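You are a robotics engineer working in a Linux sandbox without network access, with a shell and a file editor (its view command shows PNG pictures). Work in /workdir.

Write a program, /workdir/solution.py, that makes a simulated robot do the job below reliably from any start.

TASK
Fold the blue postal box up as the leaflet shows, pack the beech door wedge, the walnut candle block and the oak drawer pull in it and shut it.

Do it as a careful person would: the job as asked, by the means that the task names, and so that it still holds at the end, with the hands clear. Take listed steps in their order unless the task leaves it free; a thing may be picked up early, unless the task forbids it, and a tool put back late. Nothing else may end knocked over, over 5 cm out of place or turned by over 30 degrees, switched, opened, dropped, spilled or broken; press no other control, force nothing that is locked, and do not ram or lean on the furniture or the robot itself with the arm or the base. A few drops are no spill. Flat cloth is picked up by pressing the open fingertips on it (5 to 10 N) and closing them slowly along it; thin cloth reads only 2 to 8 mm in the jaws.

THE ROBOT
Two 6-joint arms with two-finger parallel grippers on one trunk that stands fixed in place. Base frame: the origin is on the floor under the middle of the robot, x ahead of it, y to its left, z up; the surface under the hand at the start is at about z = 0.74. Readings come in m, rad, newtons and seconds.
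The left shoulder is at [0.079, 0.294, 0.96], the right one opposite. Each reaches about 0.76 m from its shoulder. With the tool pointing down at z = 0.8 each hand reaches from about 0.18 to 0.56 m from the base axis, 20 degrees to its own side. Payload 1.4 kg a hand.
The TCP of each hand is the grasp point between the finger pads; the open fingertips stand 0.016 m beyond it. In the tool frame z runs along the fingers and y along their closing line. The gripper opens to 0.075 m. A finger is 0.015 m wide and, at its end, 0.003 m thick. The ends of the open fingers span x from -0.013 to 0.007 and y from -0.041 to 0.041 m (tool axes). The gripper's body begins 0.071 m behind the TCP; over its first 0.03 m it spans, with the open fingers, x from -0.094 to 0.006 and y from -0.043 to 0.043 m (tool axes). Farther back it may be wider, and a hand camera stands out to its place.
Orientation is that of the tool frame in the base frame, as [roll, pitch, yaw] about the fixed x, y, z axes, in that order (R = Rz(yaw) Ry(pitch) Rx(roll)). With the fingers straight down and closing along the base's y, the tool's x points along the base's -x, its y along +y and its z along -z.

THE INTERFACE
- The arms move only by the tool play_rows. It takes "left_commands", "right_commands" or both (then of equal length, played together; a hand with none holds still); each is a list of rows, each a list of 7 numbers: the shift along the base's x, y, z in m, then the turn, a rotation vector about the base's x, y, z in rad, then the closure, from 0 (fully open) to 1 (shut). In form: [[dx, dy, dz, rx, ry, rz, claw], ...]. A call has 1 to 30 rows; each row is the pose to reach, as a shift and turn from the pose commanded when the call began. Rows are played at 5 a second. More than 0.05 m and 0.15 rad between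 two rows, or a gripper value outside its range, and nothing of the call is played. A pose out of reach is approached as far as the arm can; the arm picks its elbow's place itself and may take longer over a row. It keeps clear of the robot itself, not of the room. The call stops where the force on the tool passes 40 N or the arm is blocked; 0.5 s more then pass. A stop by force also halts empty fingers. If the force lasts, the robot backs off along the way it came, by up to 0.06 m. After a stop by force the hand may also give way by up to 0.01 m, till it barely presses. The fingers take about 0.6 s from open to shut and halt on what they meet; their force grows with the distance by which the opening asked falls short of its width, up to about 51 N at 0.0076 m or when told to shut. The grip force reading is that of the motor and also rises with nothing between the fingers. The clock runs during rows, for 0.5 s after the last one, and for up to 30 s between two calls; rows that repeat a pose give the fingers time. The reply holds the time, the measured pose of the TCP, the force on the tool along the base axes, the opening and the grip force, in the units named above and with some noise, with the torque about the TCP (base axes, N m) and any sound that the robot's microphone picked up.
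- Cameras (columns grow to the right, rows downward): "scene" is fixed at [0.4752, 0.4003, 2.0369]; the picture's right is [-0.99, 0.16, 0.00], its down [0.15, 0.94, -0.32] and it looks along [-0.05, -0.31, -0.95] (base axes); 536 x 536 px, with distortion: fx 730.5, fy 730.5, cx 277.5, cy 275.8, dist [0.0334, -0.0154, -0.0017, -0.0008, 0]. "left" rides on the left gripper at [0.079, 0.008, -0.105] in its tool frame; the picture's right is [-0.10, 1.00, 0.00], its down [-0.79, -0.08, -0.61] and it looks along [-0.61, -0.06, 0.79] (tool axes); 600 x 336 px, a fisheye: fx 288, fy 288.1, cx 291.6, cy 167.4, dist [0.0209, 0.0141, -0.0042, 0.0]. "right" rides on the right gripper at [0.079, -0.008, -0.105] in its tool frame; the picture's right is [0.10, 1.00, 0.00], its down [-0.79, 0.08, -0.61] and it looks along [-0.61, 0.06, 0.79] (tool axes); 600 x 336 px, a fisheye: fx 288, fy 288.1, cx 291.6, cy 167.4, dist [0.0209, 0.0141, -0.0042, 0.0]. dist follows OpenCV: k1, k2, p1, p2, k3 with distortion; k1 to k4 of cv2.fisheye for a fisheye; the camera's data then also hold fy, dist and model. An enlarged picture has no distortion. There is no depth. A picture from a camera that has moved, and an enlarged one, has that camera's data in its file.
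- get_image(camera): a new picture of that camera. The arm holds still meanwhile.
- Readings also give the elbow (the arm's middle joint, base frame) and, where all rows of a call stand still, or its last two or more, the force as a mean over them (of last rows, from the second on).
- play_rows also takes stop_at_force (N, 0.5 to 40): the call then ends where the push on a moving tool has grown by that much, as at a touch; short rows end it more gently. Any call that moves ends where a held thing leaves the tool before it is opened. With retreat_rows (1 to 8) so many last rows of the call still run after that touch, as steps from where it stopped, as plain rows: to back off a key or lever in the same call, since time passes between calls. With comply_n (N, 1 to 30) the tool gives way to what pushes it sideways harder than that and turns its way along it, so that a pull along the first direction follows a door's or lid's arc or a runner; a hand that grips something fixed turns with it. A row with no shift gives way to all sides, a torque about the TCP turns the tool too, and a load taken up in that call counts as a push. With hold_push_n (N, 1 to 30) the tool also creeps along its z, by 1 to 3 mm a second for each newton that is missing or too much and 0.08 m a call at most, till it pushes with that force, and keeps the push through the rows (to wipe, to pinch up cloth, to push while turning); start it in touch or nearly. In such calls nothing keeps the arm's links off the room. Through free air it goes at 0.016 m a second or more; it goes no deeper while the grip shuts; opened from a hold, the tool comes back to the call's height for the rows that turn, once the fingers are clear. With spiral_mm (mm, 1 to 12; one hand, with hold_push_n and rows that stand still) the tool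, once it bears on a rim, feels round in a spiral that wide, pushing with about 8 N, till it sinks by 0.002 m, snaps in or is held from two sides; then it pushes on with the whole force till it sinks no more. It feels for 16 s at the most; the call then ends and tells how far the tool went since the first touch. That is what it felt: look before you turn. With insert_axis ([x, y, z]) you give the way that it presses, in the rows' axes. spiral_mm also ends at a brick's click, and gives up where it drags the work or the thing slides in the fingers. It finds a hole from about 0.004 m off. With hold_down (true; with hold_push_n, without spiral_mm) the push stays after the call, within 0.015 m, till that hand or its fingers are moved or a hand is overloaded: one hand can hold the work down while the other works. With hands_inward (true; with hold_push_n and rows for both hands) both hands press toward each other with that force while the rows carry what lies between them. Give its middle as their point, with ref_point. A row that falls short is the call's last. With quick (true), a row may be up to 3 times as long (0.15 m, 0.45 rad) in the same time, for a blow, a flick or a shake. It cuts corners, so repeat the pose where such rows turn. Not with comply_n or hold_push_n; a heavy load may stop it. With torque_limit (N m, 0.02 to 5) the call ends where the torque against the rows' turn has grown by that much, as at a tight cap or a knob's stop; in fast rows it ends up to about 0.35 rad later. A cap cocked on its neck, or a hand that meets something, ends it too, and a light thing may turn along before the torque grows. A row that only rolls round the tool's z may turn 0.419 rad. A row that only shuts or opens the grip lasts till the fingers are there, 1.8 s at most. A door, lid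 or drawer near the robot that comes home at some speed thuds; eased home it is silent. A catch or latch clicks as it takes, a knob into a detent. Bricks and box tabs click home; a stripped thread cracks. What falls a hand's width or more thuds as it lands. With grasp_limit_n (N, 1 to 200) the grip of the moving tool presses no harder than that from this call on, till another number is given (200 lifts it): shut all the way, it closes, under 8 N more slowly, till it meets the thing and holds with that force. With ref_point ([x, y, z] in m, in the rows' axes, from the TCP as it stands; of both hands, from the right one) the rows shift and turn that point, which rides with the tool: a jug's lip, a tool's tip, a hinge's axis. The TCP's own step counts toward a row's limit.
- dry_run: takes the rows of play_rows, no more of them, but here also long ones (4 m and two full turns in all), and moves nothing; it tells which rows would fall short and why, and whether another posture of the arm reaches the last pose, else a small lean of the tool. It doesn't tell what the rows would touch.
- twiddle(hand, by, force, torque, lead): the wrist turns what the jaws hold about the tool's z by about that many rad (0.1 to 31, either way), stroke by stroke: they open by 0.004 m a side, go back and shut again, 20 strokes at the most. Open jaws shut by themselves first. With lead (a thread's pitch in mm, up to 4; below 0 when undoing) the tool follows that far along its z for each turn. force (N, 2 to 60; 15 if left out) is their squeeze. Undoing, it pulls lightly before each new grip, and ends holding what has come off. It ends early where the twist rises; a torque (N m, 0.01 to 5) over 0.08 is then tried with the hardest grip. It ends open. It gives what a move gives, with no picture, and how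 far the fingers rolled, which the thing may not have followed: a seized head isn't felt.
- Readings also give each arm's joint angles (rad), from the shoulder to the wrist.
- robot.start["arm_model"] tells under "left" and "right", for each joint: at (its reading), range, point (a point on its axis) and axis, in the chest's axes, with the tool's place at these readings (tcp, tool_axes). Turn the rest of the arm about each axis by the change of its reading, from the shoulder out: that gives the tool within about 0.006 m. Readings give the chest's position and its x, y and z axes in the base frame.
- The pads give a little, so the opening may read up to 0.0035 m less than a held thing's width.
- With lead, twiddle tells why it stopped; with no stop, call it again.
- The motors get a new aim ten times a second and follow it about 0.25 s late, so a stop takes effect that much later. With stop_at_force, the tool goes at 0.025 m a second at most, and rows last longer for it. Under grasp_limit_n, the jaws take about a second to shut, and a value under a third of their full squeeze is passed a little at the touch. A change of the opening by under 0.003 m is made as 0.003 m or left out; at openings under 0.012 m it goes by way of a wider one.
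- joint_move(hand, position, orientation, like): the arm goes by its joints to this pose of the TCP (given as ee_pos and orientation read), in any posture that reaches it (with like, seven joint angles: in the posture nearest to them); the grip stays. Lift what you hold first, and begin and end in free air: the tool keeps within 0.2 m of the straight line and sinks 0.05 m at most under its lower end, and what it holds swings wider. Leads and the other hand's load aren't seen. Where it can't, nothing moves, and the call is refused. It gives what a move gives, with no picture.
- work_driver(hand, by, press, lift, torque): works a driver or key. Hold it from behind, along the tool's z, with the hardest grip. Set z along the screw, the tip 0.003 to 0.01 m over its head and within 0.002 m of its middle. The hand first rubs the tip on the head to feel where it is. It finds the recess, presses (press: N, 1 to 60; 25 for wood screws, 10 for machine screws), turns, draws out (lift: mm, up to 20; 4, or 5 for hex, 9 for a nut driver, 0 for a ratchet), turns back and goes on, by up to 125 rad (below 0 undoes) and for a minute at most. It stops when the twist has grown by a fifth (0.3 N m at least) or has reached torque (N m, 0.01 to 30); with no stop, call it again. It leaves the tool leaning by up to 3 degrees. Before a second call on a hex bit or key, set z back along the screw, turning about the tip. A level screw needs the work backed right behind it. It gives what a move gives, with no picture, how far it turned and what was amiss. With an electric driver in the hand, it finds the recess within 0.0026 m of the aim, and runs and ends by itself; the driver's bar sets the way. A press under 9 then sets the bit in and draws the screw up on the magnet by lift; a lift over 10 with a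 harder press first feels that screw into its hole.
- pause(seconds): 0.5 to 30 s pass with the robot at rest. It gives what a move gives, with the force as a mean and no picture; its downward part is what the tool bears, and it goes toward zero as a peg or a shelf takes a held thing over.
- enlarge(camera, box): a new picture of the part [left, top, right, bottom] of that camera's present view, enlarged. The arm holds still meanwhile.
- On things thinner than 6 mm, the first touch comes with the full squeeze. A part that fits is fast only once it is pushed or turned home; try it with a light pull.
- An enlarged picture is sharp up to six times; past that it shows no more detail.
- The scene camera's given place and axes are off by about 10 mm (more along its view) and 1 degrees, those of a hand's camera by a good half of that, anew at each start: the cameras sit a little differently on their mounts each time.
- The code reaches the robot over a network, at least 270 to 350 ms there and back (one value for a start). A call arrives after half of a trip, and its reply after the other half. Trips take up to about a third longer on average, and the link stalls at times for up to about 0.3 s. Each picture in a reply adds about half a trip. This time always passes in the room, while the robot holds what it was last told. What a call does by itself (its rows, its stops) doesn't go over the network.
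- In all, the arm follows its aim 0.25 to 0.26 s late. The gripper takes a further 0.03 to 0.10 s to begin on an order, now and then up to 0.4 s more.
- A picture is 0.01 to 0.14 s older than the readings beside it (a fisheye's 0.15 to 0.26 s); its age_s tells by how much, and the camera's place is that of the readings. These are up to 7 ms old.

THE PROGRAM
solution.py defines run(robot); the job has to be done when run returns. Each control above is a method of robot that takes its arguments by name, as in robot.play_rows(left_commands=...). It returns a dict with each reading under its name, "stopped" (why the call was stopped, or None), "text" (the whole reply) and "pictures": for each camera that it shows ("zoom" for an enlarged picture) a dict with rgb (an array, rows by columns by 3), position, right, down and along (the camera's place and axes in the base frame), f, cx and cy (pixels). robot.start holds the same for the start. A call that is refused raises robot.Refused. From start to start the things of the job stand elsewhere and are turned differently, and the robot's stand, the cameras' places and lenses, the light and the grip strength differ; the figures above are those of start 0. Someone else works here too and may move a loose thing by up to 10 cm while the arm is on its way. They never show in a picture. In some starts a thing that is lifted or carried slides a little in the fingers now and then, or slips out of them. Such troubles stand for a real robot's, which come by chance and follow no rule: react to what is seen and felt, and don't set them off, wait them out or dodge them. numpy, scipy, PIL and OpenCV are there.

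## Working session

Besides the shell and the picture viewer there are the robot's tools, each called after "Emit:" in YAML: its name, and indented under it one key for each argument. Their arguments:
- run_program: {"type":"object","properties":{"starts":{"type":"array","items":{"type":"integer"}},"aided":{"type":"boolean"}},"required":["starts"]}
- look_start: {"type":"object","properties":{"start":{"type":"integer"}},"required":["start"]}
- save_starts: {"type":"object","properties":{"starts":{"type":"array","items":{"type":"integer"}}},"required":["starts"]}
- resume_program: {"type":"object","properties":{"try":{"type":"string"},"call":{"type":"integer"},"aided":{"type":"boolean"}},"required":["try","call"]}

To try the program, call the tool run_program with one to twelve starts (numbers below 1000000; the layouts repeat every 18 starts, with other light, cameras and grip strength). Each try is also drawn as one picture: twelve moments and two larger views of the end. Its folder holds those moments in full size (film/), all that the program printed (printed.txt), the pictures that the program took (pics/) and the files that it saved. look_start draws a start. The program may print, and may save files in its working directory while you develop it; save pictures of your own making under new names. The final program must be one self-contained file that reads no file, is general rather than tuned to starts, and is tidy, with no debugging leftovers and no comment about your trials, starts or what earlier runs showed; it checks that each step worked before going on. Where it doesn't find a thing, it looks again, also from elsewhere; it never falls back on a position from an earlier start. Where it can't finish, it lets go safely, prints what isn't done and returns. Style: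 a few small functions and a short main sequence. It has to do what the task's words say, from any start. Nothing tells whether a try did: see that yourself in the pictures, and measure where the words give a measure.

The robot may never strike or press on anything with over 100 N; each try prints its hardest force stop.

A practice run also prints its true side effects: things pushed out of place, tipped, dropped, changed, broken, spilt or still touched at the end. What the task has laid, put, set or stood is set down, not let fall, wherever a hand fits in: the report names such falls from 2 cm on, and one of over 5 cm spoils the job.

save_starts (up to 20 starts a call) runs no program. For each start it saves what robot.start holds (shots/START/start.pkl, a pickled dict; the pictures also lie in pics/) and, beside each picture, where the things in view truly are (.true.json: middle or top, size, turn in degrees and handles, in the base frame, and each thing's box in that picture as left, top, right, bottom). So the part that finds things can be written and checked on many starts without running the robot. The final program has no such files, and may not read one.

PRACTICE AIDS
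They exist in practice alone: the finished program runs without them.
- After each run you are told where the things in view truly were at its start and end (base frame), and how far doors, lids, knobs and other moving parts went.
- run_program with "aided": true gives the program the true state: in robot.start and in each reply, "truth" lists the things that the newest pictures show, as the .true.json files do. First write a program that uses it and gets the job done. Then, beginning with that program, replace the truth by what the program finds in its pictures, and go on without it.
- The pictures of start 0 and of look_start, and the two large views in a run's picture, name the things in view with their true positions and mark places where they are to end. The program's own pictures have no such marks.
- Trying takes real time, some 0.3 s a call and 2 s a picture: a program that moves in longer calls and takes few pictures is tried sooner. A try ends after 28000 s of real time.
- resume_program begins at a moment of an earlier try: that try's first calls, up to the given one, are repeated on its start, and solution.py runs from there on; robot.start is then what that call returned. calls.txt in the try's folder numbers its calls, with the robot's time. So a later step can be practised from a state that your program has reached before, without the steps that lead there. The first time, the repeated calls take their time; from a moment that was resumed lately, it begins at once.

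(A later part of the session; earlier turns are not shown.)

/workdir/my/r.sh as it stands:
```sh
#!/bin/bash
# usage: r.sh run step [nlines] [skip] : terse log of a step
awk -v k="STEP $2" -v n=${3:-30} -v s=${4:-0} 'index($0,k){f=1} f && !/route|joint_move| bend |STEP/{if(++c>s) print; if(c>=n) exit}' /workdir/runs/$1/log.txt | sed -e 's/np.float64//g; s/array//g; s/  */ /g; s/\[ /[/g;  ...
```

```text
truly, parts that move: blue postal box right lid wing turns from 90 (shut) to 0 (open) degrees: 0 at the start, 0 to 0.1 on the way, 0.1 at the end; blue postal box lid turns from 90 (shut) to 0 (open) degrees: 0 at the start, -0.3 to 1.4 on the way, 0 at the end; blue postal box inner wall turns from 90 (shut) to 0 (open) degrees: -0 at the start, -1.5 to 113.3 on the way, 66.1 at the end; blue postal box right back ear turns from 90 (shut) to 0 (open) degrees: 0 at the start, -6.7 to 156.7 on the way, 87.9 at the end; blue postal box back wall turns from 90 (shut) to 0 (open) degrees: -0 at the start, -1.8 to 0.8 on the way, -0 at the end; blue postal box right front ear turns from 90 (shut) to 0 (open) degrees: -0 at the start, -6.7 to 156.2 on the way, 87.7 at the end; blue postal box wall top turns from 90 (shut) to 0 (open) degrees: -0 at the start, -0.5 to 80.6 on the way, 45.9 at the end; blue postal box front wall turns from 90 (shut) to 0 (open) degrees: -0 at the start, -0 to 94.6 on the way, 52.2 at the end

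start 7: the program ran to its end; ended at 753 s after 350 calls; force stops 1, the hardest at 40 N; side effects: none; picture: runs/066_start7/film.png
truly, at the start (base frame, m): blue postal box middle [0.405, -0.182, 0.741], turned 156.0 degrees; beech door wedge middle [0.664, -0.032, 0.754], turned -19.0 degrees; blue postal box inside top [0.404, -0.184, 0.743], turned 156.0 degrees; walnut candle block middle [0.533, 0.073, 0.754], turned -71.0 degrees; oak drawer pull middle [0.362, 0.104, 0.754], turned -23.0 degrees; blue postal box back wall middle [0.361, -0.28, 0.741], turned to -0.0 degrees (shut 90.0, open 0.0); blue postal box right back ear middle [0.259, -0.234, 0.741], turned to 0.0 degrees (shut 90.0, open 0.0); blue postal box right side middle [0.303, -0.136, 0.741], turned to -0.0 degrees (shut 90.0, open 0.0); blue postal box lid middle [0.319, -0.373, 0.741], turned to -0.0 degrees (shut 90.0, open 0.0); blue postal box right lid wing middle [0.225, -0.334, 0.741], turned to 0.0 degrees (shut 90.0, open 0.0); blue postal box left back ear middle [0.463, -0.326, 0.741], turned to 0.0 degrees (shut 90.0, open 0.0); blue postal box left side middle [0.507, -0.229, 0.741], turned to -0.0 degrees (shut 90.0, open 0.0); blue postal box front wall middle [0.449, -0.085, 0.741], turned to -0.0 degrees (shut 90.0, open 0.0); blue postal box right front ear middle [0.347, -0.038, 0.741], turned to -0.0 degrees (shut 90.0, open 0.0); blue postal box left lid wing middle [0.41, -0.418, 0.741], turned to 0.0 degrees (shut 90.0, open 0.0); blue postal box wall top middle [0.461, -0.058, 0.741], turned to -0.0 degrees (shut 90.0, open 0.0)
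truly, at the end (base frame, m): blue postal box middle [0.401, -0.089, 0.742], turned -177.0 degrees; beech door wedge middle [0.664, -0.032, 0.754], turned -19.0 degrees; blue postal box inside top [0.401, -0.091, 0.743], turned -177.0 degrees; walnut candle block middle [0.533, 0.073, 0.754], turned -71.0 degrees; oak drawer pull middle [0.362, 0.104, 0.754], turned -23.0 degrees; blue postal box inner wall middle [0.396, -0.002, 0.795], turned to 70.1 degrees (shut 90.0, open 0.0); blue postal box wall top middle [0.395, 0.023, 0.786], turned to 42.0 degrees (shut 90.0, open 0.0); blue postal box back wall middle [0.407, -0.197, 0.742], turned to -0.0 degrees (shut 90.0, open 0.0); blue postal box front wall middle [0.396, 0.008, 0.762], turned to 52.6 degrees (shut 90.0, open 0.0); blue postal box right back ear middle [0.343, -0.171, 0.771], turned to 90.7 degrees (shut 90.0, open 0.0); blue postal box left back ear middle [0.467, -0.164, 0.771], turned to 91.0 degrees (shut 90.0, open 0.0); blue postal box left front ear middle [0.458, -0.007, 0.771], turned to 87.3 degrees (shut 90.0, open 0.0); blue postal box right front ear middle [0.336, -0.013, 0.771], turned to 87.6 degrees (shut 90.0, open 0.0); blue postal box lid middle [0.412, -0.298, 0.741], turned to 0.0 degrees (shut 90.0, open 0.0); blue postal box left side middle [0.491, -0.085, 0.767], turned to 82.0 degrees (shut 90.0, open 0.0); blue postal box right side middle [0.311, -0.094, 0.767], turned to 81.9 degrees (shut 90.0, open 0.0)
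truly, parts that move: blue postal box back wall turns from 90 (shut) to 0 (open) degrees: -0 at the start, -2.2 to 1.9 on the way, -0 at the end; blue postal box right back ear turns from 90 (shut) to 0 (open) degrees: 0 at the start, -5.1 to 156.9 on the way, 90.7 at the end; blue postal box right side turns from 90 (shut) to 0 (open) degrees: -0 at the start, -0 to 137.1 on the way, 81.9 at the end; blue postal box lid turns from 90 (shut) to 0 (open) degrees: -0 at the start, -0.2 to 1.7 on the way, 0 at the end; blue postal box right lid wing turns from 90 (shut) to 0 (open) degrees: 0 at the start, 0 to 0.1 on the way, 0.1 at the end; blue postal box left back ear turns from 90 (shut) to 0 (open) degrees: 0 at the start, -2.8 to 157 on the way, 91 at the end; blue postal box left side turns from 90 (shut) to 0 (open) degrees: -0 at the start, -0 to 135.4 on the way, 82 at the end; blue postal box front wall turns from 90 (shut) to 0 (open) degrees: -0 at the start, -1.1 to 92.4 on the way, 52.6 at the end

start 8: the program ran to its end; ended at 1196 s after 537 calls; force stops 2, the hardest at 40 N; side effects: none; picture: runs/066_start8/film.png
truly, at the start (base frame, m): blue postal box middle [0.375, -0.195, 0.741], turned 119.0 degrees; beech door wedge middle [0.622, -0.089, 0.754], turned -160.0 degrees; blue postal box inside top [0.374, -0.195, 0.743], turned 119.0 degrees; walnut candle block middle [0.384, 0.106, 0.754], turned -102.0 degrees; oak drawer pull middle [0.486, 0.163, 0.754], turned 137.0 degrees; blue postal box back wall middle [0.281, -0.246, 0.741], turned to -0.0 degrees (shut 90.0, open 0.0); blue postal box right front ear middle [0.415, -0.045, 0.741], turned to -0.0 degrees (shut 90.0, open 0.0); blue postal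 box right side middle [0.321, -0.096, 0.741], turned to 0.0 degrees (shut 90.0, open 0.0); blue postal box left side middle [0.429, -0.293, 0.741], turned to 0.0 degrees (shut 90.0, open 0.0); blue postal box right back ear middle [0.227, -0.148, 0.741], turned to 0.0 degrees (shut 90.0, open 0.0); blue postal box left back ear middle [0.336, -0.344, 0.741], turned to 0.0 degrees (shut 90.0, open 0.0); blue postal box lid middle [0.192, -0.296, 0.741], turned to 0.0 degrees (shut 90.0, open 0.0); blue postal box front wall middle [0.469, -0.143, 0.741], turned to -0.0 degrees (shut 90.0, open 0.0); blue postal box wall top middle [0.494, -0.129, 0.741], turned to -0.0 degrees (shut 90.0, open 0.0); blue postal box right lid wing middle [0.14, -0.208, 0.741], turned to 0.0 degrees (shut 90.0, open 0.0); blue postal box left lid wing middle [0.238, -0.386, 0.741], turned to 0.0 degrees (shut 90.0, open 0.0)
truly, at the end (base frame, m): blue postal box middle [0.426, -0.028, 0.741], turned 179.0 degrees; blue postal box inside top [0.426, -0.03, 0.743], turned 179.0 degrees
truly, parts that move: blue postal box back wall turns from 90 (shut) to 0 (open) degrees: -0 at the start, -5.8 to 90.5 on the way, 87.7 at the end; blue postal box right front ear turns from 90 (shut) to 0 (open) degrees: -0 at the start, -10.9 to 156.6 on the way, 89.6 at the end; blue postal box right side turns from 90 (shut) to 0 (open) degrees: 0 at the start, 0 to 139.9 on the way, 89.7 at the end; blue postal box left side turns from 90 (shut) to 0 (open) degrees: 0 at the start, 0 to 137.9 on the way, 89.7 at the end; blue postal box right back ear turns from 90 (shut) to 0 (open) degrees: 0 at the start, -10.9 to 154.7 on the way, 89.5 at the end; blue postal box left back ear turns from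 90 (shut) to 0 (open) degrees: 0 at the start, -6.8 to 142.5 on the way, 89.5 at the end; blue postal box lid turns from 90 (shut) to 0 (open) degrees: 0 at the start, -0.7 to 94.8 on the way, 94.8 at the end; blue postal box front wall turns from 90 (shut) to 0 (open) degrees: -0 at the start, -0.5 to 92 on the way, 89.5 at the end

start 11: the program ran to its end; ended at 1300 s after 586 calls; force stops 2, the hardest at 40 N; side effects: none; picture: runs/066_start11/film.png
truly, at the start (base frame, m): blue postal box middle [0.445, -0.078, 0.741], turned 125.0 degrees; beech door wedge middle [0.728, 0.017, 0.754], turned 66.0 degrees; blue postal box inside top [0.444, -0.079, 0.743], turned 125.0 degrees; walnut candle block middle [0.68, 0.112, 0.754], turned 52.0 degrees; oak drawer pull middle [0.784, 0.237, 0.754], turned 160.0 degrees; blue postal box back wall middle [0.357, -0.139, 0.741], turned to -0.0 degrees (shut 90.0, open 0.0); blue postal box right back ear middle [0.294, -0.046, 0.741], turned to 0.0 degrees (shut 90.0, open 0.0); blue postal box right lid wing middle [0.213, -0.115, 0.741], turned to 0.0 degrees (shut 90.0, open 0.0); blue postal box lid middle [0.273, -0.197, 0.741], turned to 0.0 degrees (shut 90.0, open 0.0); blue postal box right side middle [0.382, 0.015, 0.741], turned to 0.0 degrees (shut 90.0, open 0.0); blue postal box left back ear middle [0.421, -0.231, 0.741], turned to 0.0 degrees (shut 90.0, open 0.0); blue postal box left lid wing middle [0.328, -0.282, 0.741], turned to 0.0 degrees (shut 90.0, open 0.0); blue postal box lid flap middle [0.193, -0.252, 0.741], turned to 0.0 degrees (shut 90.0, open 0.0); blue postal box left side middle [0.509, -0.17, 0.741], turned to 0.0 degrees (shut 90.0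, open 0.0); blue postal box front wall middle [0.534, -0.017, 0.741], turned to -0.0 degrees (shut 90.0, open 0.0); blue postal box right front ear middle [0.47, 0.075, 0.741], turned to -0.0 degrees (shut 90.0, open 0.0)
truly, at the end (base frame, m): blue postal box inside top [0.392, -0.115, 0.743], turned 173.0 degrees; blue postal box right back ear middle [0.325, -0.185, 0.767], turned to 89.8 degrees (shut 90.0, open 0.0); blue postal box back wall middle [0.382, -0.196, 0.767], turned to 87.7 degrees (shut 90.0, open 0.0); blue postal box left back ear middle [0.44, -0.199, 0.767], turned to 89.5 degrees (shut 90.0, open 0.0); blue postal box lid middle [0.391, -0.121, 0.789], turned to 94.8 degrees (shut 90.0, open 0.0); blue postal box right lid wing middle [0.311, -0.109, 0.769], turned to 93.5 degrees (shut 90.0, open 0.0); blue postal box right side middle [0.306, -0.103, 0.767], turned to 89.7 degrees (shut 90.0, open 0.0)
truly, parts that move: blue postal box back wall turns from 90 (shut) to 0 (open) degrees: -0 at the start, -1.4 to 90.5 on the way, 87.7 at the end; blue postal box right back ear turns from 90 (shut) to 0 (open) degrees: 0 at the start, -7.4 to 157.4 on the way, 89.8 at the end; blue postal box right lid wing turns from 90 (shut) to 0 (open) degrees: 0 at the start, 0 to 159.7 on the way, 93.5 at the end; blue postal box lid turns from 90 (shut) to 0 (open) degrees: 0 at the start, -0.8 to 94.8 on the way, 94.8 at the end; blue postal box right side turns from 90 (shut) to 0 (open) degrees: 0 at the start, 0 to 138.2 on the way, 89.7 at the end; blue postal box left back ear turns from 90 (shut) to 0 (open) degrees: 0 at the start, -9.7 to 142.2 on the way, 89.5 at the end; blue postal box left lid wing turns from 90 (shut) to 0 (open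) degrees: 0 at the start, 0 to 161.3 on the way, 94.5 at the end; blue postal box lid flap turns from 90 (shut) to 0 (open) degrees: 0 at the start, 0 to 122.9 on the way, 85 at the end

start 13: the program ran to its end; ended at 1274 s after 621 calls; force stops 21, the hardest at 56 N; side effects: none; picture: runs/066_start13/film.png
truly, at the start (base frame, m): blue postal box middle [0.347, -0.127, 0.741], turned 121.0 degrees; beech door wedge middle [0.519, 0.201, 0.754], turned 113.0 degrees; blue postal box inside top [0.345, -0.128, 0.743], turned 121.0 degrees; walnut candle block middle [0.481, 0.086, 0.754], turned -85.0 degrees; oak drawer pull middle [0.661, 0.005, 0.754], turned -148.0 degrees; blue postal box back wall middle [0.254, -0.182, 0.741], turned to -0.0 degrees (shut 90.0, open 0.0); blue postal box right side middle [0.29, -0.03, 0.741], turned to 0.0 degrees (shut 90.0, open 0.0); blue postal box right back ear middle [0.198, -0.085, 0.741], turned to 0.0 degrees (shut 90.0, open 0.0); blue postal box left side middle [0.404, -0.224, 0.741], turned to 0.0 degrees (shut 90.0, open 0.0); blue postal box front wall middle [0.439, -0.072, 0.741], turned to -0.0 degrees (shut 90.0, open 0.0); blue postal box left back ear middle [0.312, -0.278, 0.741], turned to 0.0 degrees (shut 90.0, open 0.0); blue postal box right front ear middle [0.382, 0.024, 0.741], turned to -0.0 degrees (shut 90.0, open 0.0); blue postal box wall top middle [0.464, -0.058, 0.741], turned to -0.0 degrees (shut 90.0, open 0.0); blue postal box lid middle [0.167, -0.233, 0.741], turned to 0.0 degrees (shut 90.0, open 0.0); blue postal box left front ear middle [0.496, -0.169, 0.741], turned to -0.0 degrees (shut 90.0, open 0.0); blue postal box right lid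 wing middle [0.112, -0.147, 0.741], turned to 0.0 degrees (shut 90.0, open 0.0)
truly, at the end (base frame, m): blue postal box middle [0.32, 0.05, 0.741], turned 7.0 degrees; beech door wedge middle [0.275, 0.021, 0.757], turned 97.0 degrees; blue postal box inside top [0.319, 0.051, 0.743], turned 7.0 degrees; walnut candle block middle [0.316, 0.106, 0.757], turned 8.0 degrees; oak drawer pull middle [0.372, 0.032, 0.757], turned -114.0 degrees; blue postal box lid flap middle [0.3, 0.206, 0.911], turned to 61.2 degrees (shut 90.0, open 0.0); blue postal box lid middle [0.3, 0.201, 0.823], turned to 66.4 degrees (shut 90.0, open 0.0); blue postal box left lid wing middle [0.223, 0.173, 0.831], turned to 95.5 degrees (shut 90.0, open 0.0); blue postal box right lid wing middle [0.383, 0.193, 0.831], turned to 92.4 degrees (shut 90.0, open 0.0); blue postal box back wall middle [0.306, 0.156, 0.745], turned to 8.2 degrees (shut 90.0, open 0.0); blue postal box left back ear middle [0.252, 0.119, 0.768], turned to 91.7 degrees (shut 90.0, open 0.0); blue postal box right back ear middle [0.37, 0.126, 0.768], turned to 107.3 degrees (shut 90.0, open 0.0); box leaflet middle [0.619, -0.311, 0.873], turned -151.0 degrees
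truly, parts that move: blue postal box back wall turns from 90 (shut) to 0 (open) degrees: -0 at the start, -2.9 to 62.2 on the way, 8.2 at the end; blue postal box right side turns from 90 (shut) to 0 (open) degrees: 0 at the start, 0 to 139.5 on the way, 88.5 at the end; blue postal box right back ear turns from 90 (shut) to 0 (open) degrees: 0 at the start, -10.2 to 151.5 on the way, 107.3 at the end; blue postal box left side turns from 90 (shut) to 0 (open) degrees: 0 at the start, 0 to 137.8 on the way, 88.5 at the end; blue postal box front wall turns from 90 (shut) to 0 (open) degrees: -0 at the start, -0.5 to 92.2 on the way, 89.6 at the end; blue postal box left back ear turns from 90 (shut) to 0 (open) degrees: 0 at the start, -6.6 to 157.7 on the way, 91.7 at the end; blue postal box right front ear turns from 90 (shut) to 0 (open) degrees: -0 at the start, -10.3 to 156.3 on the way, 89.9 at the end; blue postal box wall top turns from 90 (shut) to 0 (open) degrees: -0 at the start, -0.2 to 97 on the way, 77.9 at the end

start 14: the program ran to its end; ended at 1428 s after 690 calls; force stops 1, the hardest at 40 N; side effects: post box is still touched; picture: runs/066_start14/film.png
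truly, at the start (base frame, m): blue postal box middle [0.352, -0.131, 0.741], turned 130.0 degrees; beech door wedge middle [0.511, 0.159, 0.754], turned -44.0 degrees; blue postal box inside top [0.35, -0.132, 0.743], turned 130.0 degrees; walnut candle block middle [0.419, 0.092, 0.754], turned -6.0 degrees; oak drawer pull middle [0.583, -0.023, 0.754], turned 82.0 degrees; blue postal box left side middle [0.424, -0.217, 0.741], turned to 0.0 degrees (shut 90.0, open 0.0); blue postal box back wall middle [0.269, -0.2, 0.741], turned to -0.0 degrees (shut 90.0, open 0.0); blue postal box left back ear middle [0.342, -0.286, 0.741], turned to 0.0 degrees (shut 90.0, open 0.0); blue postal box front wall middle [0.434, -0.063, 0.741], turned to -0.0 degrees (shut 90.0, open 0.0); blue postal box right side middle [0.28, -0.045, 0.741], turned to 0.0 degrees (shut 90.0, open 0.0); blue postal box left front ear middle [0.506, -0.149, 0.741], turned to -0.0 degrees (shut 90.0, open 0.0); blue postal box wall top middle [0.456, -0.044, 0.741], turned to -0.0 degrees (shut 90.0, open 0.0); blue postal box right back ear middle [0.198, -0.114, 0.741], turned to 0.0 degrees (shut 90.0, open 0.0); blue postal box lid middle [0.191, -0.265, 0.741], turned to 0.0 degrees (shut 90.0, open 0.0); blue postal box inner wall middle [0.478, -0.026, 0.741], turned to -0.0 degrees (shut 90.0, open 0.0); blue postal box right front ear middle [0.363, 0.024, 0.741], turned to -0.0 degrees (shut 90.0, open 0.0)
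truly, at the end (base frame, m): blue postal box middle [0.359, -0.117, 0.741], turned -14.0 degrees; beech door wedge middle [0.511, 0.159, 0.754], turned -44.0 degrees; blue postal box inside top [0.359, -0.116, 0.743], turned -14.0 degrees; oak drawer pull middle [0.584, -0.022, 0.754], turned 83.0 degrees; blue postal box inner wall middle [0.34, -0.19, 0.768], turned to 95.6 degrees (shut 90.0, open 0.0); blue postal box front wall middle [0.338, -0.197, 0.767], turned to 89.5 degrees (shut 90.0, open 0.0); blue postal box wall top middle [0.339, -0.193, 0.793], turned to 83.6 degrees (shut 90.0, open 0.0); blue postal box right front ear middle [0.395, -0.208, 0.768], turned to 89.6 degrees (shut 90.0, open 0.0); blue postal box left front ear middle [0.283, -0.179, 0.768], turned to 89.6 degrees (shut 90.0, open 0.0); blue postal box right side middle [0.443, -0.139, 0.767], turned to 89.0 degrees (shut 90.0, open 0.0); blue postal box left side middle [0.274, -0.096, 0.767], turned to 88.9 degrees (shut 90.0, open 0.0); blue postal box lid flap middle [0.428, 0.155, 0.823], turned to 48.8 degrees (shut 90.0, open 0.0); blue postal box left back ear middle [0.321, -0.027, 0.768], turned to 89.7 degrees (shut 90.0, open 0.0); blue postal box right back ear middle [0.436, -0.051, 0.767], turned to 80.4 degrees (shut 90.0, open 0.0); blue postal box back wall middle [0.385, -0.013, 0.744], turned to 5.1 degrees (shut 90.0, open 0.0); blue postal box left lid wing middle [0.329, 0.096, 0.794], turned to 91.8 degrees (shut 90.0, open 0.0)
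truly, parts that move: blue postal box left side turns from 90 (shut) to 0 (open) degrees: 0 at the start, 0 to 135.5 on the way, 88.9 at the end; blue postal box back wall turns from 90 (shut) to 0 (open) degrees: -0 at the start, -0.5 to 9.9 on the way, 5.1 at the end; blue postal box left back ear turns from 90 (shut) to 0 (open) degrees: 0 at the start, -2.3 to 156.8 on the way, 89.7 at the end; blue postal box front wall turns from 90 (shut) to 0 (open) degrees: -0 at the start, -0.4 to 92.3 on the way, 89.5 at the end; blue postal box right side turns from 90 (shut) to 0 (open) degrees: 0 at the start, 0 to 139.1 on the way, 89 at the end; blue postal box left front ear turns from 90 (shut) to 0 (open) degrees: -0 at the start, -2.3 to 156.1 on the way, 89.6 at the end; blue postal box wall top turns from 90 (shut) to 0 (open) degrees: -0 at the start, -0.2 to 97.1 on the way, 83.6 at the end; blue postal box right back ear turns from 90 (shut) to 0 (open) degrees: 0 at the start, -9.2 to 138.7 on the way, 80.4 at the end

start 15: the program ran to its end; ended at 1198 s after 557 calls; force stops 0; side effects: none; picture: runs/066_start15/film.png
truly, at the start (base frame, m): blue postal box middle [0.393, -0.14, 0.741], turned 162.0 degrees; beech door wedge middle [0.681, -0.042, 0.754], turned -94.0 degrees; blue postal box inside top [0.392, -0.141, 0.743], turned 162.0 degrees; walnut candle block middle [0.602, 0.124, 0.754], turned -161.0 degrees; oak drawer pull middle [0.5, 0.129, 0.754], turned 30.0 degrees; blue postal box right side middle [0.286, -0.105, 0.741], turned to 0.0 degrees (shut 90.0, open 0.0); blue postal box right back ear middle [0.253, -0.206, 0.741], turned to 0.0 degrees (shut 90.0, open 0.0); blue postal box back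 wall middle [0.359, -0.242, 0.741], turned to -0.0 degrees (shut 90.0, open 0.0); blue postal box right front ear middle [0.32, -0.003, 0.741], turned to -0.0 degrees (shut 90.0, open 0.0); blue postal box front wall middle [0.426, -0.038, 0.741], turned to -0.0 degrees (shut 90.0, open 0.0); blue postal box right lid wing middle [0.23, -0.31, 0.741], turned to 0.0 degrees (shut 90.0, open 0.0); blue postal box wall top middle [0.435, -0.01, 0.741], turned to -0.0 degrees (shut 90.0, open 0.0); blue postal box lid middle [0.328, -0.339, 0.741], turned to 0.0 degrees (shut 90.0, open 0.0); blue postal box left side middle [0.499, -0.175, 0.741], turned to 0.0 degrees (shut 90.0, open 0.0); blue postal box left back ear middle [0.466, -0.276, 0.741], turned to 0.0 degrees (shut 90.0, open 0.0); blue postal box inner wall middle [0.444, 0.017, 0.741], turned to -0.0 degrees (shut 90.0, open 0.0)
truly, at the end (base frame, m): blue postal box middle [0.429, -0.025, 0.741], turned 175.0 degrees; blue postal box inside top [0.429, -0.027, 0.743], turned 175.0 degrees; box leaflet middle [0.668, -0.375, 0.873], turned -139.0 degrees
truly, parts that move: blue postal box right side turns from 90 (shut) to 0 (open) degrees: 0 at the start, 0 to 137.6 on the way, 89.7 at the end; blue postal box right back ear turns from 90 (shut) to 0 (open) degrees: 0 at the start, -6.3 to 157.3 on the way, 89.5 at the end; blue postal box back wall turns from 90 (shut) to 0 (open) degrees: -0 at the start, -0.8 to 90.5 on the way, 87.7 at the end; blue postal box right front ear turns from 90 (shut) to 0 (open) degrees: -0 at the start, -6.3 to 157.5 on the way, 89.6 at the end; blue postal box front wall turns from 90 (shut) to 0 (open) degrees: -0 at the start, -0.1 to 92 on the way, 89.5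 at the end; blue postal box right lid wing turns from 90 (shut) to 0 (open) degrees: 0 at the start, 0 to 160.4 on the way, 94.7 at the end; blue postal box wall top turns from 90 (shut) to 0 (open) degrees: -0 at the start, -0.6 to 97 on the way, 81 at the end; blue postal box lid turns from 90 (shut) to 0 (open) degrees: 0 at the start, -0.5 to 94.8 on the way, 94.8 at the end
```

```bash
cd /workdir; for d in runs/066_*; do echo "== $d $(grep -E 'CHECKPOINT|PRINT|FAILED|Error' $d/log.txt | sed -E 's/^\[([0-9]+) [0-9]+s\] CHECKPOINT ([0-9]+) .*/\2:\1/; s/^\[([0-9]+) [0-9]+s\] PRINT (.{0,26}).*/(\1 \2)/; s/^\[[0-9]+ [0-9]+s\] //' | tr '\n' ' ')"; done; grep -c LOOK runs/066_*/log.txt
```

```text
== runs/066_start0 0:55 1:142 2:192 3:218 4:252 5:353 (378 the back wall doesn't come) (393 the back wall doesn't come) (408 the back wall doesn't come) (423 the back wall doesn't come) FAILED folding the back wall up 
== runs/066_start1 0:56 1:118 (164 the box isn't to be seen) 2:251 3:301 4:333 5:437 (462 the back wall doesn't come) 6:483 7:501 8:564 9:582 (611 the lid doesn't stay shut) (646 the lid doesn't stay shut) (681 the lid doesn't stay shut) (715 the lid doesn't stay shut) FAILED shutting the lid 
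== runs/066_start11 0:54 1:121 2:198 3:224 4:254 5:341 (367 the back wall doesn't come) 6:388 7:456 8:508 9:552 10:580 
== runs/066_start13 0:55 1:142 2:227 (258 the box isn't to be seen) 3:297 4:328 5:445 (470 the back wall doesn't come) 6:492 7:511 8:529 9:547 (577 the lid doesn't stay shut) 10:614 
== runs/066_start14 0:54 1:131 2:212 (290 the front wall doesn't sta) (353 the hands have no room) (416 the hands have no room) 3:462 4:496 5:605 (631 the back wall doesn't come) (660 the back wall doesn't come) (675 the back wall doesn't come) (690 the back wall doesn't come) FAILED folding the back wall up 
== runs/066_start15 0:54 1:121 2:200 (220 the front wall doesn't sta) 3:224 (266 the inner wall's tabs don') 4:293 5:411 (436 the back wall doesn't come) 6:457 7:475 8:506 9:524 10:551 
== runs/066_start2 0:56 1:129 2:205 3:225 (252 the inner wall's tabs don') (281 the inner wall's tabs don') (311 the inner wall's tabs don') (342 the inner wall's tabs don') FAILED rolling the inner wall in 
== runs/066_start3 0:56 1:123 2:202 3:222 4:252 (299 a panel doesn't come up) (317 a panel doesn't come up) 5:392 (418 the back wall doesn't come) 6:439 7:457 8:489 9:507 (536 the lid doesn't stay shut) (568 the lid doesn't stay shut) (599 the box isn't to be seen) (607 the hands have no room) FAILED shutting the lid 
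== runs/066_start4 0:55 1:141 2:203 3:223 4:253 5:372 (398 the back wall doesn't come) 6:419 7:437 8:456 9:480 (508 the lid doesn't stay shut) (544 the lid doesn't stay shut) (576 the lid doesn't stay shut) (608 the lid doesn't stay shut) FAILED shutting the lid 
== runs/066_start5 0:52 1:127 2:189 3:216 (244 the inner wall's tabs don') (276 the inner wall's tabs don') (302 the inner wall's tabs don') (343 the inner wall's tabs don') FAILED rolling the inner wall in 
== runs/066_start7 0:55 1:117 2:179 3:219 (253 the inner wall's tabs don') (296 the inner wall's tabs don') (324 the inner wall's tabs don') (350 the inner wall's tabs don') FAILED rolling the inner wall in 
== runs/066_start8 0:55 1:117 2:216 3:237 (265 a hand can't reach) (278 a hand can't reach) (290 a hand can't reach) 4:318 5:403 (429 the back wall doesn't come) 6:450 7:468 8:486 9:504 10:531 
runs/066_start0/log.txt:6
runs/066_start1/log.txt:5
runs/066_start11/log.txt:7
runs/066_start13/log.txt:12
runs/066_start14/log.txt:8
runs/066_start15/log.txt:2
runs/066_start2/log.txt:2
runs/066_start3/log.txt:8
runs/066_start4/log.txt:7
runs/066_start5/log.txt:2
runs/066_start7/log.txt:2
runs/066_start8/log.txt:3
```

```bash
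cd /workdir; my/r.sh 066_start4 6 30 0 170; echo; my/r.sh 066_start0 6 22 0 170
```

```text
[372] plan ['back'] -1 
[372] SLIDE from [0.397 0.178 171.886] to [0.4 0.06 -176.14]
[374] item err beech [1. 0. -0.] [(0.754, 0)]
[374] refit beech [0. 0. 0.] [0.75]
[375] item err walnut [0. 0. 179.] [(0.754, 0)]
[375] refit walnut [0. 0. 0.] [0.89]
[376] item err oak [0. -0. 0.] [(0.754, 0)]
[376] refit oak [-0.75 0. 0. ] [0.83]
[376] plan ['floor'] 0.019 left p[-87. -40. 84.] cam -90 lean 0 to -180
[379] look 0.63 0.1s moved 2 err 3.1 3.0 0.1 rim:+9 | 
[387] look 0.39 0.1s moved 7 err 1.6 3.0 -0.2 rim:+10 wing-:+3 | side-=90 box=(415, 50, -178)
[387] slid [3.029 0.373 -0.658]
[387] plan ['back'] 0.016 right p[18. 320. 56.] cam -8 lean 34 to 63
[390] look 0.53 0.1s moved 3 err 1.3 0.7 0.1 front:-7 | 
[392] at [8 295 12] off [3 0 -2] F [5 1 3] w36 
[394] at [5 154 206] off [0 -1 -2] F [6 4 -4] w2 back=60 lid=11 flap=29 side+=89 bE+=87 side-=89 bE-=87 box=(414, 49, -178)
[395] at [4 258 126] off [0 -1 -1] F [-1 -1 4] w2 back=30 lid=3 flap=46 bE+=83 bE-=84 box=(415, 49, -178)
[396] at [18 266 169] off [1 -1 0] F [0 -2 -4] w36 back=20 lid=0
[398] look 0.48 0.3s moved 1 err 2.5 0.2 0.2 front:-6 side+:+3 | 
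[398] PRINT the back wall doesn't come up
[402] look 0.56 0.0s moved 2 err 0.6 -0.4 0.2 front:-7 rim:+8 | lid=-1 box=(414, 50, -178)
[402] plan ['back'] 0.010 right p[48. 292. 139.] cam -5 lean 23 to 49
[405] LOOK 0.54 0.1s moved 1 err 0.7 -0.9 0.2 front:-9 side+:+5 | 
[407] at [36 279 86] off [1 0 -1] F [-1 2 2] w36 
[409] at [34 153 208] off [0 -2 0] F [6 6 -6] w2 back=62 lid=8 flap=28 bE+=87 bE-=88 box=(415, 50, -178)
[410] at [35 258 126] off [0 0 -1] F [-1 -1 2] w2 back=30 lid=2 flap=46 bE+=83 bE-=84 box=(414, 49, -178)
[411] at [47 268 168] off [0 1 -1] F [0 -2 -4] w36 back=23 lid=0
[413] look 0.52 0.3s moved 0 err 0.1 -0.6 -0.1 front:-5 side+:+5 | 
[415] at [28 81 52] off [-2 -3 4] F [-1 5 4] w0 back=90 lid=1 bE+=90 bE-=90 box=(414, 50, -178)
[416] at [28 257 170] off [-2 1 2] F [-2 -1 -3] w0 back=37 lid=0 flap=45 bE+=84 bE-=85

[353] plan ['back'] -0.002 right p[-30. 321. 59.] cam 0 lean 31 to 90
[353] SLIDE from [0.388 0.039 165.238] to [0.42 0.06 177.239]
[355] item err beech [1. 1. -0.] [(0.754, 0)]
[355] refit beech [0. 0.75 0. ] [0.83]
[356] item err walnut [-2. -2. 0.] [(0.754, 0)]
[356] refit walnut [0. 0. 1.492] [0.9]
[357] item err oak [1. -1. -180.] [(0.754, 0)]
[357] refit oak [0. 0. 0.] [0.77]
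[357] plan ['floor'] 0.020 right p[86. 40. 84.] cam 90 lean 0 to -180
[360] look 0.51 0.1s moved 2 err 2.7 1.5 -0.0 wing+:-3 | 
[367] look 0.60 0.1s moved 2 err 1.6 0.8 -0.2 | side+=90 box=(432, 69, 178)
[367] slid [0.261 -1.177 -0.273]
[367] plan ['back'] 0.015 right p[-12. 319. 57.] cam -8 lean 34 to 63
[370] look 0.69 0.1s moved 4 err 1.5 2.2 0.5 front:-5 inner:+8 | 
[372] at [-24 294 16] off [2 0 -2] F [6 1 2] w36 box=(432, 68, 178)
[374] at [-27 150 205] off [-2 -5 -3] F [8 8 -8] w2 back=45 flap=23 side+=89 bE+=85 box=(433, 67, 178)
[375] at [-26 258 125] off [-1 0 -2] F [-10 -3 -1] w2 back=19 lid=16 flap=42 bE+=83
[376] at [-13 267 171] off [0 0 1] F [0 -2 -4] w36 back=15
[378] LOOK 0.54 0.3s moved 2 err 0.7 -1.4 -0.1 front:-9 back:+9 flap:+6 fE+:-3 fE-:-3 | 
[378] PRINT the back wall doesn't come up
[382] LOOK 0.66 0.0s moved 1 err -0.4 0.0 0.1 lid:-14 flap:+4 | lid=15
[382] plan ['back'] 0.014 right p[-12. 307. 105.] cam -6 lean 28 to 56
```

```bash
cd /workdir; my/r.sh 066_start14 6 32 9 190 | grep -v "item err\|refit"; echo; my/r.sh 066_start13 6 26 9 190| grep -v "item err\|refit"; for s in 1 3 8 11 15; do awk '/STEP 6/{f=1} /STEP 7/{f=0} f' runs/066_start$s/log.txt | grep -E "w2 back" | sed 's/flex \[[^]]*\] \[[^]]*\] //; s/  */ /g' | cut -c1-100 | head -2; done
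```

```text
[613] look 0.23 0.1s moved 5 err -4.9 2.2 0.1 front:-3 wing+:-7 fE+:-5 | 
[620] look 0.57 0.1s moved 5 err 2.4 -0.6 0.4 rim:+10 side+:+3 fE+:-5 | box=(319, -272, -26)
[620] slid [1.971 -4.348 0.392]
[620] plan ['back'] 0.003 left p[-64. 316. 51.] cam -163 lean 42 to 138
[623] look 0.61 0.1s moved 2 err 0.7 -1.0 0.2 side+:+3 fE+:-5 | 
[625] at [-43 293 12] off [-4 0 -2] F [-8 2 3] w36 inner=95.5
[627] at [-38 147 196] off [1 -8 -10] F [-11 10 -10] w2 rim=83.6 inner=95.6 lid=55 flap=17 side+=88 box=(320, -271, -27.0, 1)
[628] at [-41 257 123] off [-2 0 -2] F [8 -5 0] w2 lid=24 flap=40 side+=89 box=(319, -270, -26)
[629] at [-59 266 166] off [2 0 3] F [7 -3 0] w36 back=10 bE+=80
[631] LOOK 0.47 0.3s moved 4 err 4.6 -4.7 0.1 back:+13 flap:+21 side+:+3 fE+:-6 fE-:-4 | 
[631] PRINT the back wall doesn't come up
[635] look 0.54 0.0s moved 8 err 3.8 -2.9 -0.9 back:+6 side+:+5 | 
[635] plan ['back'] -0.001 left p[-64. 299. 112.] cam -168 lean 36 to 148
[635] SLIDE from [0.32 -0.275 -27.149] to [0.36 -0.12 -15.149]
[639] plan ['floor'] 0.019 right p[84. -40. 84.] cam -90 lean 0 to -180
[642] LOOK 0.51 0.1s moved 3 err 1.8 -1.5 -0.6 back:+10 side+:+5 wing+:+6 | 
[649] LOOK 0.58 0.1s moved 7 err -4.6 1.6 -0.3 back:+10 lid:-20 | back=9 lid=21 side+=90 box=(358, -119, -15)

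[452] look 0.56 0.1s moved 3 err -4.0 1.5 0.0 rim:+17 fE-:-4 | 
[459] look 0.57 0.1s moved 6 err -4.5 1.2 -0.1 front:-3 rim:+19 fE-:-4 | box=(319, -60, -1)
[459] slid [-3.063 0.696 0.553]
[459] plan ['back'] 0.004 left p[0. 320. 60.] cam 180 lean 31 to 90
[462] LOOK 0.72 0.1s moved 2 err -2.0 2.4 -0.1 front:-3 rim:+20 fE-:-5 | 
[464] at [-2 295 17] off [-2 0 0] F [0 1 3] w36 
[466] at [-2 155 208] off [-2 0 0] F [-4 7 -4] w2 back=60 lid=11 flap=29
[467] at [-1 260 126] off [-1 2 -1] F [0 -2 4] w2 lid=2 flap=47 bE+=83 box=(319, -59, -1)
[468] at [1 267 171] off [1 0 0] F [0 -2 -4] w36 back=20 flap=49 bE+=82
[470] LOOK 0.59 0.3s moved 1 err -1.0 0.6 -0.0 flap:+9 | 
[470] PRINT the back wall doesn't come up
[474] look 0.72 0.0s moved 1 err -0.3 0.5 -0.2 flap:+3 wing-:+3 | lid=-1 box=(320, -59, -1)
[474] plan ['back'] 0.003 left p[0. 299. 129.] cam 180 lean 20 to 90
[477] look 0.69 0.1s moved 2 err -1.2 1.8 -0.1 | 
[479] at [-2 282 84] off [-2 1 -1] F [1 1 2] w36 
[481] at [-2 154 210] off [-2 -1 1] F [-7 6 -5] w2 back=62 lid=8 flap=30
[482] at [-1 258 128] off [-1 -1 1] F [-2 -2 3] w2 lid=2 flap=46 bE+=83 box=(320, -58, -1)
[458 1013s] at [ 23 153 207] off [-2 -2 0] F [-7 6 -7] w2 back=61 lid=10 flap=28 box=(329, -59, -5.0
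[473 1046s] at [ 25 152 209] off [ 0 -3 2] F [-6 7 -5] w2 back=62 lid=8 flap=29 box=(331, -58, -4.0,
[414 904s] at [ 7 152 208] off [ 2 -3 0] F [10 7 -5] w2 back=60 lid=11 flap=28 backE-=87 box=(463, 2
[415 906s] at [ 5 257 127] off [ 0 -1 1] F [-2 0 3] w2 back=30 lid=3 flap=45 backE-=83 box=(464, 28,
[425 976s] at [ 6 156 207] off [ 1 1 -1] F [ 7 6 -4] w2 back=59 lid=11 flap=30 box=(423, -30, 179.0,
[440 1011s] at [-24 153 208] off [ 2 -2 1] F [10 5 -5] w2 back=62 lid=8 flap=29 box=(423, -30, 179.0
[363 826s] at [-24 155 208] off [1 0 0] F [ 8 7 -6] w2 back=60 lid=11 flap=29 backE-=87 box=(474, -5
[364 830s] at [-24 258 125] off [ 1 0 -1] F [-1 -2 3] w2 back=30 lid=2 flap=46 backE-=83
[432 954s] at [-25 153 208] off [ 0 -2 0] F [ 8 6 -7] w2 back=62 lid=10 flap=27 box=(426, -28, 173.0
[433 957s] at [-23 261 126] off [ 2 3 -1] F [ 0 -1 4] w2 back=31 lid=2 flap=46
```

```bash
cd /workdir; for d in runs/066_*; do echo "$(basename $d) $(grep 'CHECKPOINT 2 ' $d/log.txt | sed -E 's/.*real [0-9]+ //; s/(front|rim|inner|back|lid|flap|wing.)=[-0-9.]+\?? //g')"; done; my/r.sh 066_start2 4 36 0 150
```

```text
066_start0 side+=81 backE+=79 frontE+=78 side-=80 backE-=91 frontE-=90 box=(398, 8, 179.0, 0)
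066_start1 side+=82? backE+=89 frontE+=90 side-=84 backE-=84 frontE-=83 box=(420, -8, 81.0, 1)
066_start11 side+=82 backE+=91 frontE+=91 side-=82 backE-=82 frontE-=86 box=(384, -148, 176.0, 0)
066_start13 side+=83 backE+=82 frontE+=91 side-=82 backE-=90 frontE-=90? box=(379, -125, 103.0, 0)
066_start14 side+=83 backE+=79 frontE+=88 side-=81? backE-=91 frontE-=87 box=(368, -96, 105.0, 0)
066_start15 side+=82 backE+=90 frontE+=92 side-=82 backE-=91 frontE-=83 box=(389, -25, -151.0, 0)
066_start2 side+=78? backE+=88 frontE+=90 side-=80 backE-=82 frontE-=83 box=(391, -33, -174.0, 0)
066_start3 side+=82? backE+=88 frontE+=90 side-=84 backE-=82 frontE-=82 box=(399, -28, -175.0, 0)
066_start4 side+=82 backE+=82 frontE+=83 side-=81 backE-=84 frontE-=92 box=(372, 18, -176.0, 0)
066_start5 side+=82 backE+=88 frontE+=86 side-=77 backE-=92 frontE-=91 box=(381, 26, -171.0, 0)
066_start7 side+=82 backE+=91 frontE+=91 side-=80? backE-=91 frontE-=89 box=(452, -179, -178.0, 0)
066_start8 side+=83 backE+=90 frontE+=91 side-=82 backE-=83 frontE-=90 box=(416, -83, 145.0, 0)
[225] plan ['front'] 0.011 left p[0. -207. 90.] cam -0 lean 15 to -0
[228] look 0.66 0.1s moved 1 err 0.7 -0.7 -0.0 | 
[230] at [3 -98 91] off [3 0 0] F [6 -8 0] w44 front=80 rim=28 inner=6 fE-=87
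[230] BEND 90 17 place [-6. 88.] offset [0. 0.]
[231] at [3 -77 80] off [3 10 -5] F [5 -8 4] w50 front=93 rim=36 inner=9 fE+=104 fE-=105
[231] BEND 90 58 place [-30. 77.] offset [5. 2.]
[232] at [1 -73 69] off [1 6 1] F [3 -5 5] w50 rim=51 inner=13 side+=79 fE+=106 side-=79 fE-=106
[232] BEND 90 76 place [-34. 66.] offset [6. 0.]
[233] at [1 -75 68] off [1 9 2] F [-4 6 3] w50 inner=11 fE+=105 fE-=105
[234] at [0 -79 68] off [0 8 1] F [-5 6 4] w50 rim=50 inner=10 fE+=104 fE-=104
[234] BEND 87 77 place [-27. 65.] offset [10. 0.]
[235] at [0 -79 65] off [0 5 4] F [4 -4 7] w50 rim=54 inner=12 side+=80 fE+=106 side-=80 fE-=105
[235] BEND 87 82 place [-27. 62.] offset [8. -2.]
[236] at [0 -79 62] off [0 3 6] F [4 -6 9] w50 rim=56 inner=14 side+=81 side-=81 fE-=106
[236] BEND 87 87 place [-28. 60.] offset [5. -4.]
[237] at [0 -78 61] off [0 1 10] F [5 -7 12] w50 rim=57 inner=16 fE+=107 fE-=107
[237] BEND 87 91 place [-29. 58.] offset [4. -7.]
[238] at [0 -78 59] off [0 0 14] F [4 -6 12] w50 front=92 rim=58 inner=19 side+=82 fE+=108 side-=82
[238] BEND 87 93 place [-29. 56.] offset [2. -11.]
[239] at [0 -78 57] off [0 -2 17] F [5 -6 13] w50 inner=24 side+=83 side-=83 fE-=108
[239] BEND 87 97 place [-29. 55.] offset [-0. -14.]
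[240] at [0 -77 54] off [0 -3 19] F [4 -7 16] w50 inner=30 side+=84 side-=84
[240] BEND 87 103 place [-29. 51.] offset [-2. -16.]
[241] at [1 -78 53] off [1 -5 24] F [5 -8 19] w50 rim=60 inner=31 side+=85 side-=85
[241] BEND 87 105 place [-29. 50.] offset [-3. -20.]
[242] at [0 -77 53] off [0 -6 29] F [5 -9 21] w50 rim=61 inner=32
[242] BEND 87 106 place [-29. 50.] offset [-5. -24.]
[243] at [0 -77 51] off [0 -8 32] F [6 -8 23] w50 front=91 rim=62 inner=33 side+=86 side-=86
[243] BEND 87 109 place [-29. 48.] offset [-6. -28.]
[244] at [0 -77 50] off [0 -9 37] F [6 -10 26] w50 inner=36 side+=87 side-=87
[244] BEND 87 111 place [-29. 47.] offset [-8. -28.]
[245] at [0 -77 50] off [0 -11 37] F [5 -10 25] w50 inner=38 side+=88 fE-=107
[245] BEND 87 113 place [-29. 46.] offset [-10. -28.]
[246] at [0 -77 49] off [0 -12 38] F [5 -10 26] w50 rim=63 inner=40 side-=88
[247] at [2 -79 92] off [2 2 -1] F [1 -1 -5] w70 front=53 rim=47 inner=19 side+=78 fE+=89 fE-=83
[249] look 0.59 1.5s moved 4 err -2.5 2.6 -0.1 rim:-13 inner:+14 | 
```

```bash
cd /workdir; for s in 5 7 15 0 1 3 4 11 13 14; do echo "== $s"; my/r.sh 066_start$s 4 40 0 150 | grep -E "^\[[0-9]+\] at" | head -6 | sed -E 's/^\[[0-9]+\] at //; s/ w[0-9]+//; s/ box=.*//; s/off \[[^]]*\] //' ; done
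```

```text
== 5
[1 -103 92] F [6 -6 1] front=87 rim=9 inner=6 fE+=89
[1 -80 83] F [4 -7 4] front=95 rim=22 inner=13 side+=80 fE+=126 fE-=110
[1 -70 69] F [6 -4 5] front=94 rim=49 fE+=121
[0 -73 67] F [-2 5 3] front=93 rim=52 fE+=105 fE-=109
[0 -75 67] F [-4 6 4] front=92 inner=12 fE+=104 side-=78 fE-=108
[0 -74 60] F [0 0 9] rim=61 inner=13 side+=82 fE+=106 side-=80 fE-=111
== 7
[-2 -95 95] F [7 -12 -1] front=84 rim=26 inner=5 back=2
[0 -78 80] F [6 -13 2] front=92 rim=38 inner=10 back=0 side+=81 fE+=105 fE-=104
[-1 -72 69] F [7 -11 4] rim=55 inner=12 fE+=106 fE-=105
[0 -73 68] F [-7 10 3] rim=56 inner=11 fE+=104 fE-=104
[0 -76 68] F [-6 10 4] front=91 inner=10 fE+=102 fE-=102
[1 -81 68] F [-6 9 4] front=90 inner=9 fE+=99 fE-=100
== 15
[0 -94 91] F [5 -9 0] front=83 rim=28 inner=6 back=1 fE-=88
[1 -78 78] F [3 -9 3] front=92 rim=39 inner=10 back=0 fE+=103 fE-=100
[1 -72 68] F [2 -6 5] rim=54 inner=12 fE+=104 fE-=102
[0 -74 67] F [-4 8 4] fE+=103
[-1 -77 67] F [-3 8 2] inner=11 fE+=100
[-1 -76 64] F [3 -6 7] rim=57 inner=13 fE+=101 side-=82
== 0
[2 -105 91] F [7 -5 -1] front=86 rim=7 inner=6 fE+=89
[4 -84 85] F [6 -7 3] front=95 rim=17 inner=12 side+=77 fE+=112 fE-=119
[3 -74 72] F [4 -4 5] rim=42 inner=13 fE+=113 fE-=116
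[2 -73 67] F [2 1 8] front=93 rim=53 side+=79 fE+=109 side-=79 fE-=109
[3 -76 68] F [-4 5 2] front=91 inner=11 fE+=104 fE-=104
[2 -80 68] F [-5 4 4] inner=10 fE+=102 fE-=103
== 1
[-3 -95 90] F [8 -6 1] front=84 rim=27 inner=6 back=2 fE-=88
[-4 -81 81] F [3 -5 2] front=92 rim=36 inner=9 back=1 fE+=104 side-=82 fE-=105
[-4 -74 64] F [3 -3 9] rim=58 inner=15 back=0 fE+=106 fE-=106
[-4 -75 63] F [-6 1 5] rim=60 inner=14
[-4 -75 64] F [-7 2 5] rim=61 inner=12
[-3 -75 63] F [-8 4 5] 
== 3
[2 -99 93] F [5 -7 1] front=85 rim=17 inner=6 fE-=89
[3 -80 83] F [4 -8 3] front=92 rim=28 inner=12 side+=81 fE+=106 fE-=105
[3 -72 68] F [3 -3 4] rim=54 fE+=105 side-=81 fE-=104
[1 -73 68] F [-4 6 3] front=91 rim=56 fE+=102 fE-=102
[1 -74 68] F [-4 6 3] fE+=101 fE-=101
[1 -77 69] F [-4 6 3] front=88 rim=57 fE+=97 fE-=97
== 4
[3 -98 91] F [6 -6 1] front=83 rim=20 inner=6 fE+=88
[3 -78 80] F [6 -8 4] front=92 rim=30 inner=11 side+=80 fE+=104 fE-=106
[2 -71 66] F [0 -1 7] rim=52 inner=12 fE+=103 fE-=104
[2 -75 64] F [-5 5 2] rim=55 side+=81 fE-=103
[2 -79 64] F [-4 4 3] front=91 rim=54 inner=11 fE+=100 fE-=101
[3 -78 58] F [2 -2 8] front=90 rim=64 inner=12 side+=83 side-=83
== 11
[0 -94 91] F [9 -10 -1] front=83 rim=30 inner=5 back=1 fE-=88
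[1 -75 78] F [5 -9 3] front=91 rim=43 inner=10 back=0 fE+=96 fE-=96
[0 -71 68] F [9 -9 5] rim=55 inner=15 fE+=99 fE-=99
[-1 -72 68] F [-7 9 4] rim=56 inner=13
[-1 -74 68] F [-7 9 3] front=89 rim=58 fE+=97 fE-=96
[-1 -77 68] F [-6 9 3] front=86 rim=60 fE+=92 fE-=92
== 13
[-2 -95 91] F [9 -6 0] front=85 rim=26 inner=6 back=1
[-3 -79 79] F [6 -8 2] front=92 rim=38 inner=10 back=0 fE+=108 fE-=105
[-3 -73 64] F [-2 -1 7] rim=60 inner=14
[-3 -73 64] F [-8 4 5] rim=61 inner=13 fE+=107
[-3 -74 64] F [-7 4 5] inner=12 fE+=106
[-3 -75 63] F [-7 4 4] rim=62 fE+=103
== 14
[-1 -92 89] F [7 -8 0] front=85 rim=30 inner=5 back=1 fE+=89 fE-=88
[-2 -76 73] F [7 -8 1] front=92 rim=47 inner=10 back=0 fE+=108 fE-=102
[-2 -73 66] F [0 -2 8] rim=58 inner=13 fE+=109 side-=82 fE-=105
[-3 -73 64] F [-5 5 4] rim=59 fE+=108
[-3 -74 64] F [-4 4 4] fE+=106
[-3 -75 63] F [-6 6 4] rim=60 inner=12 fE+=102
```

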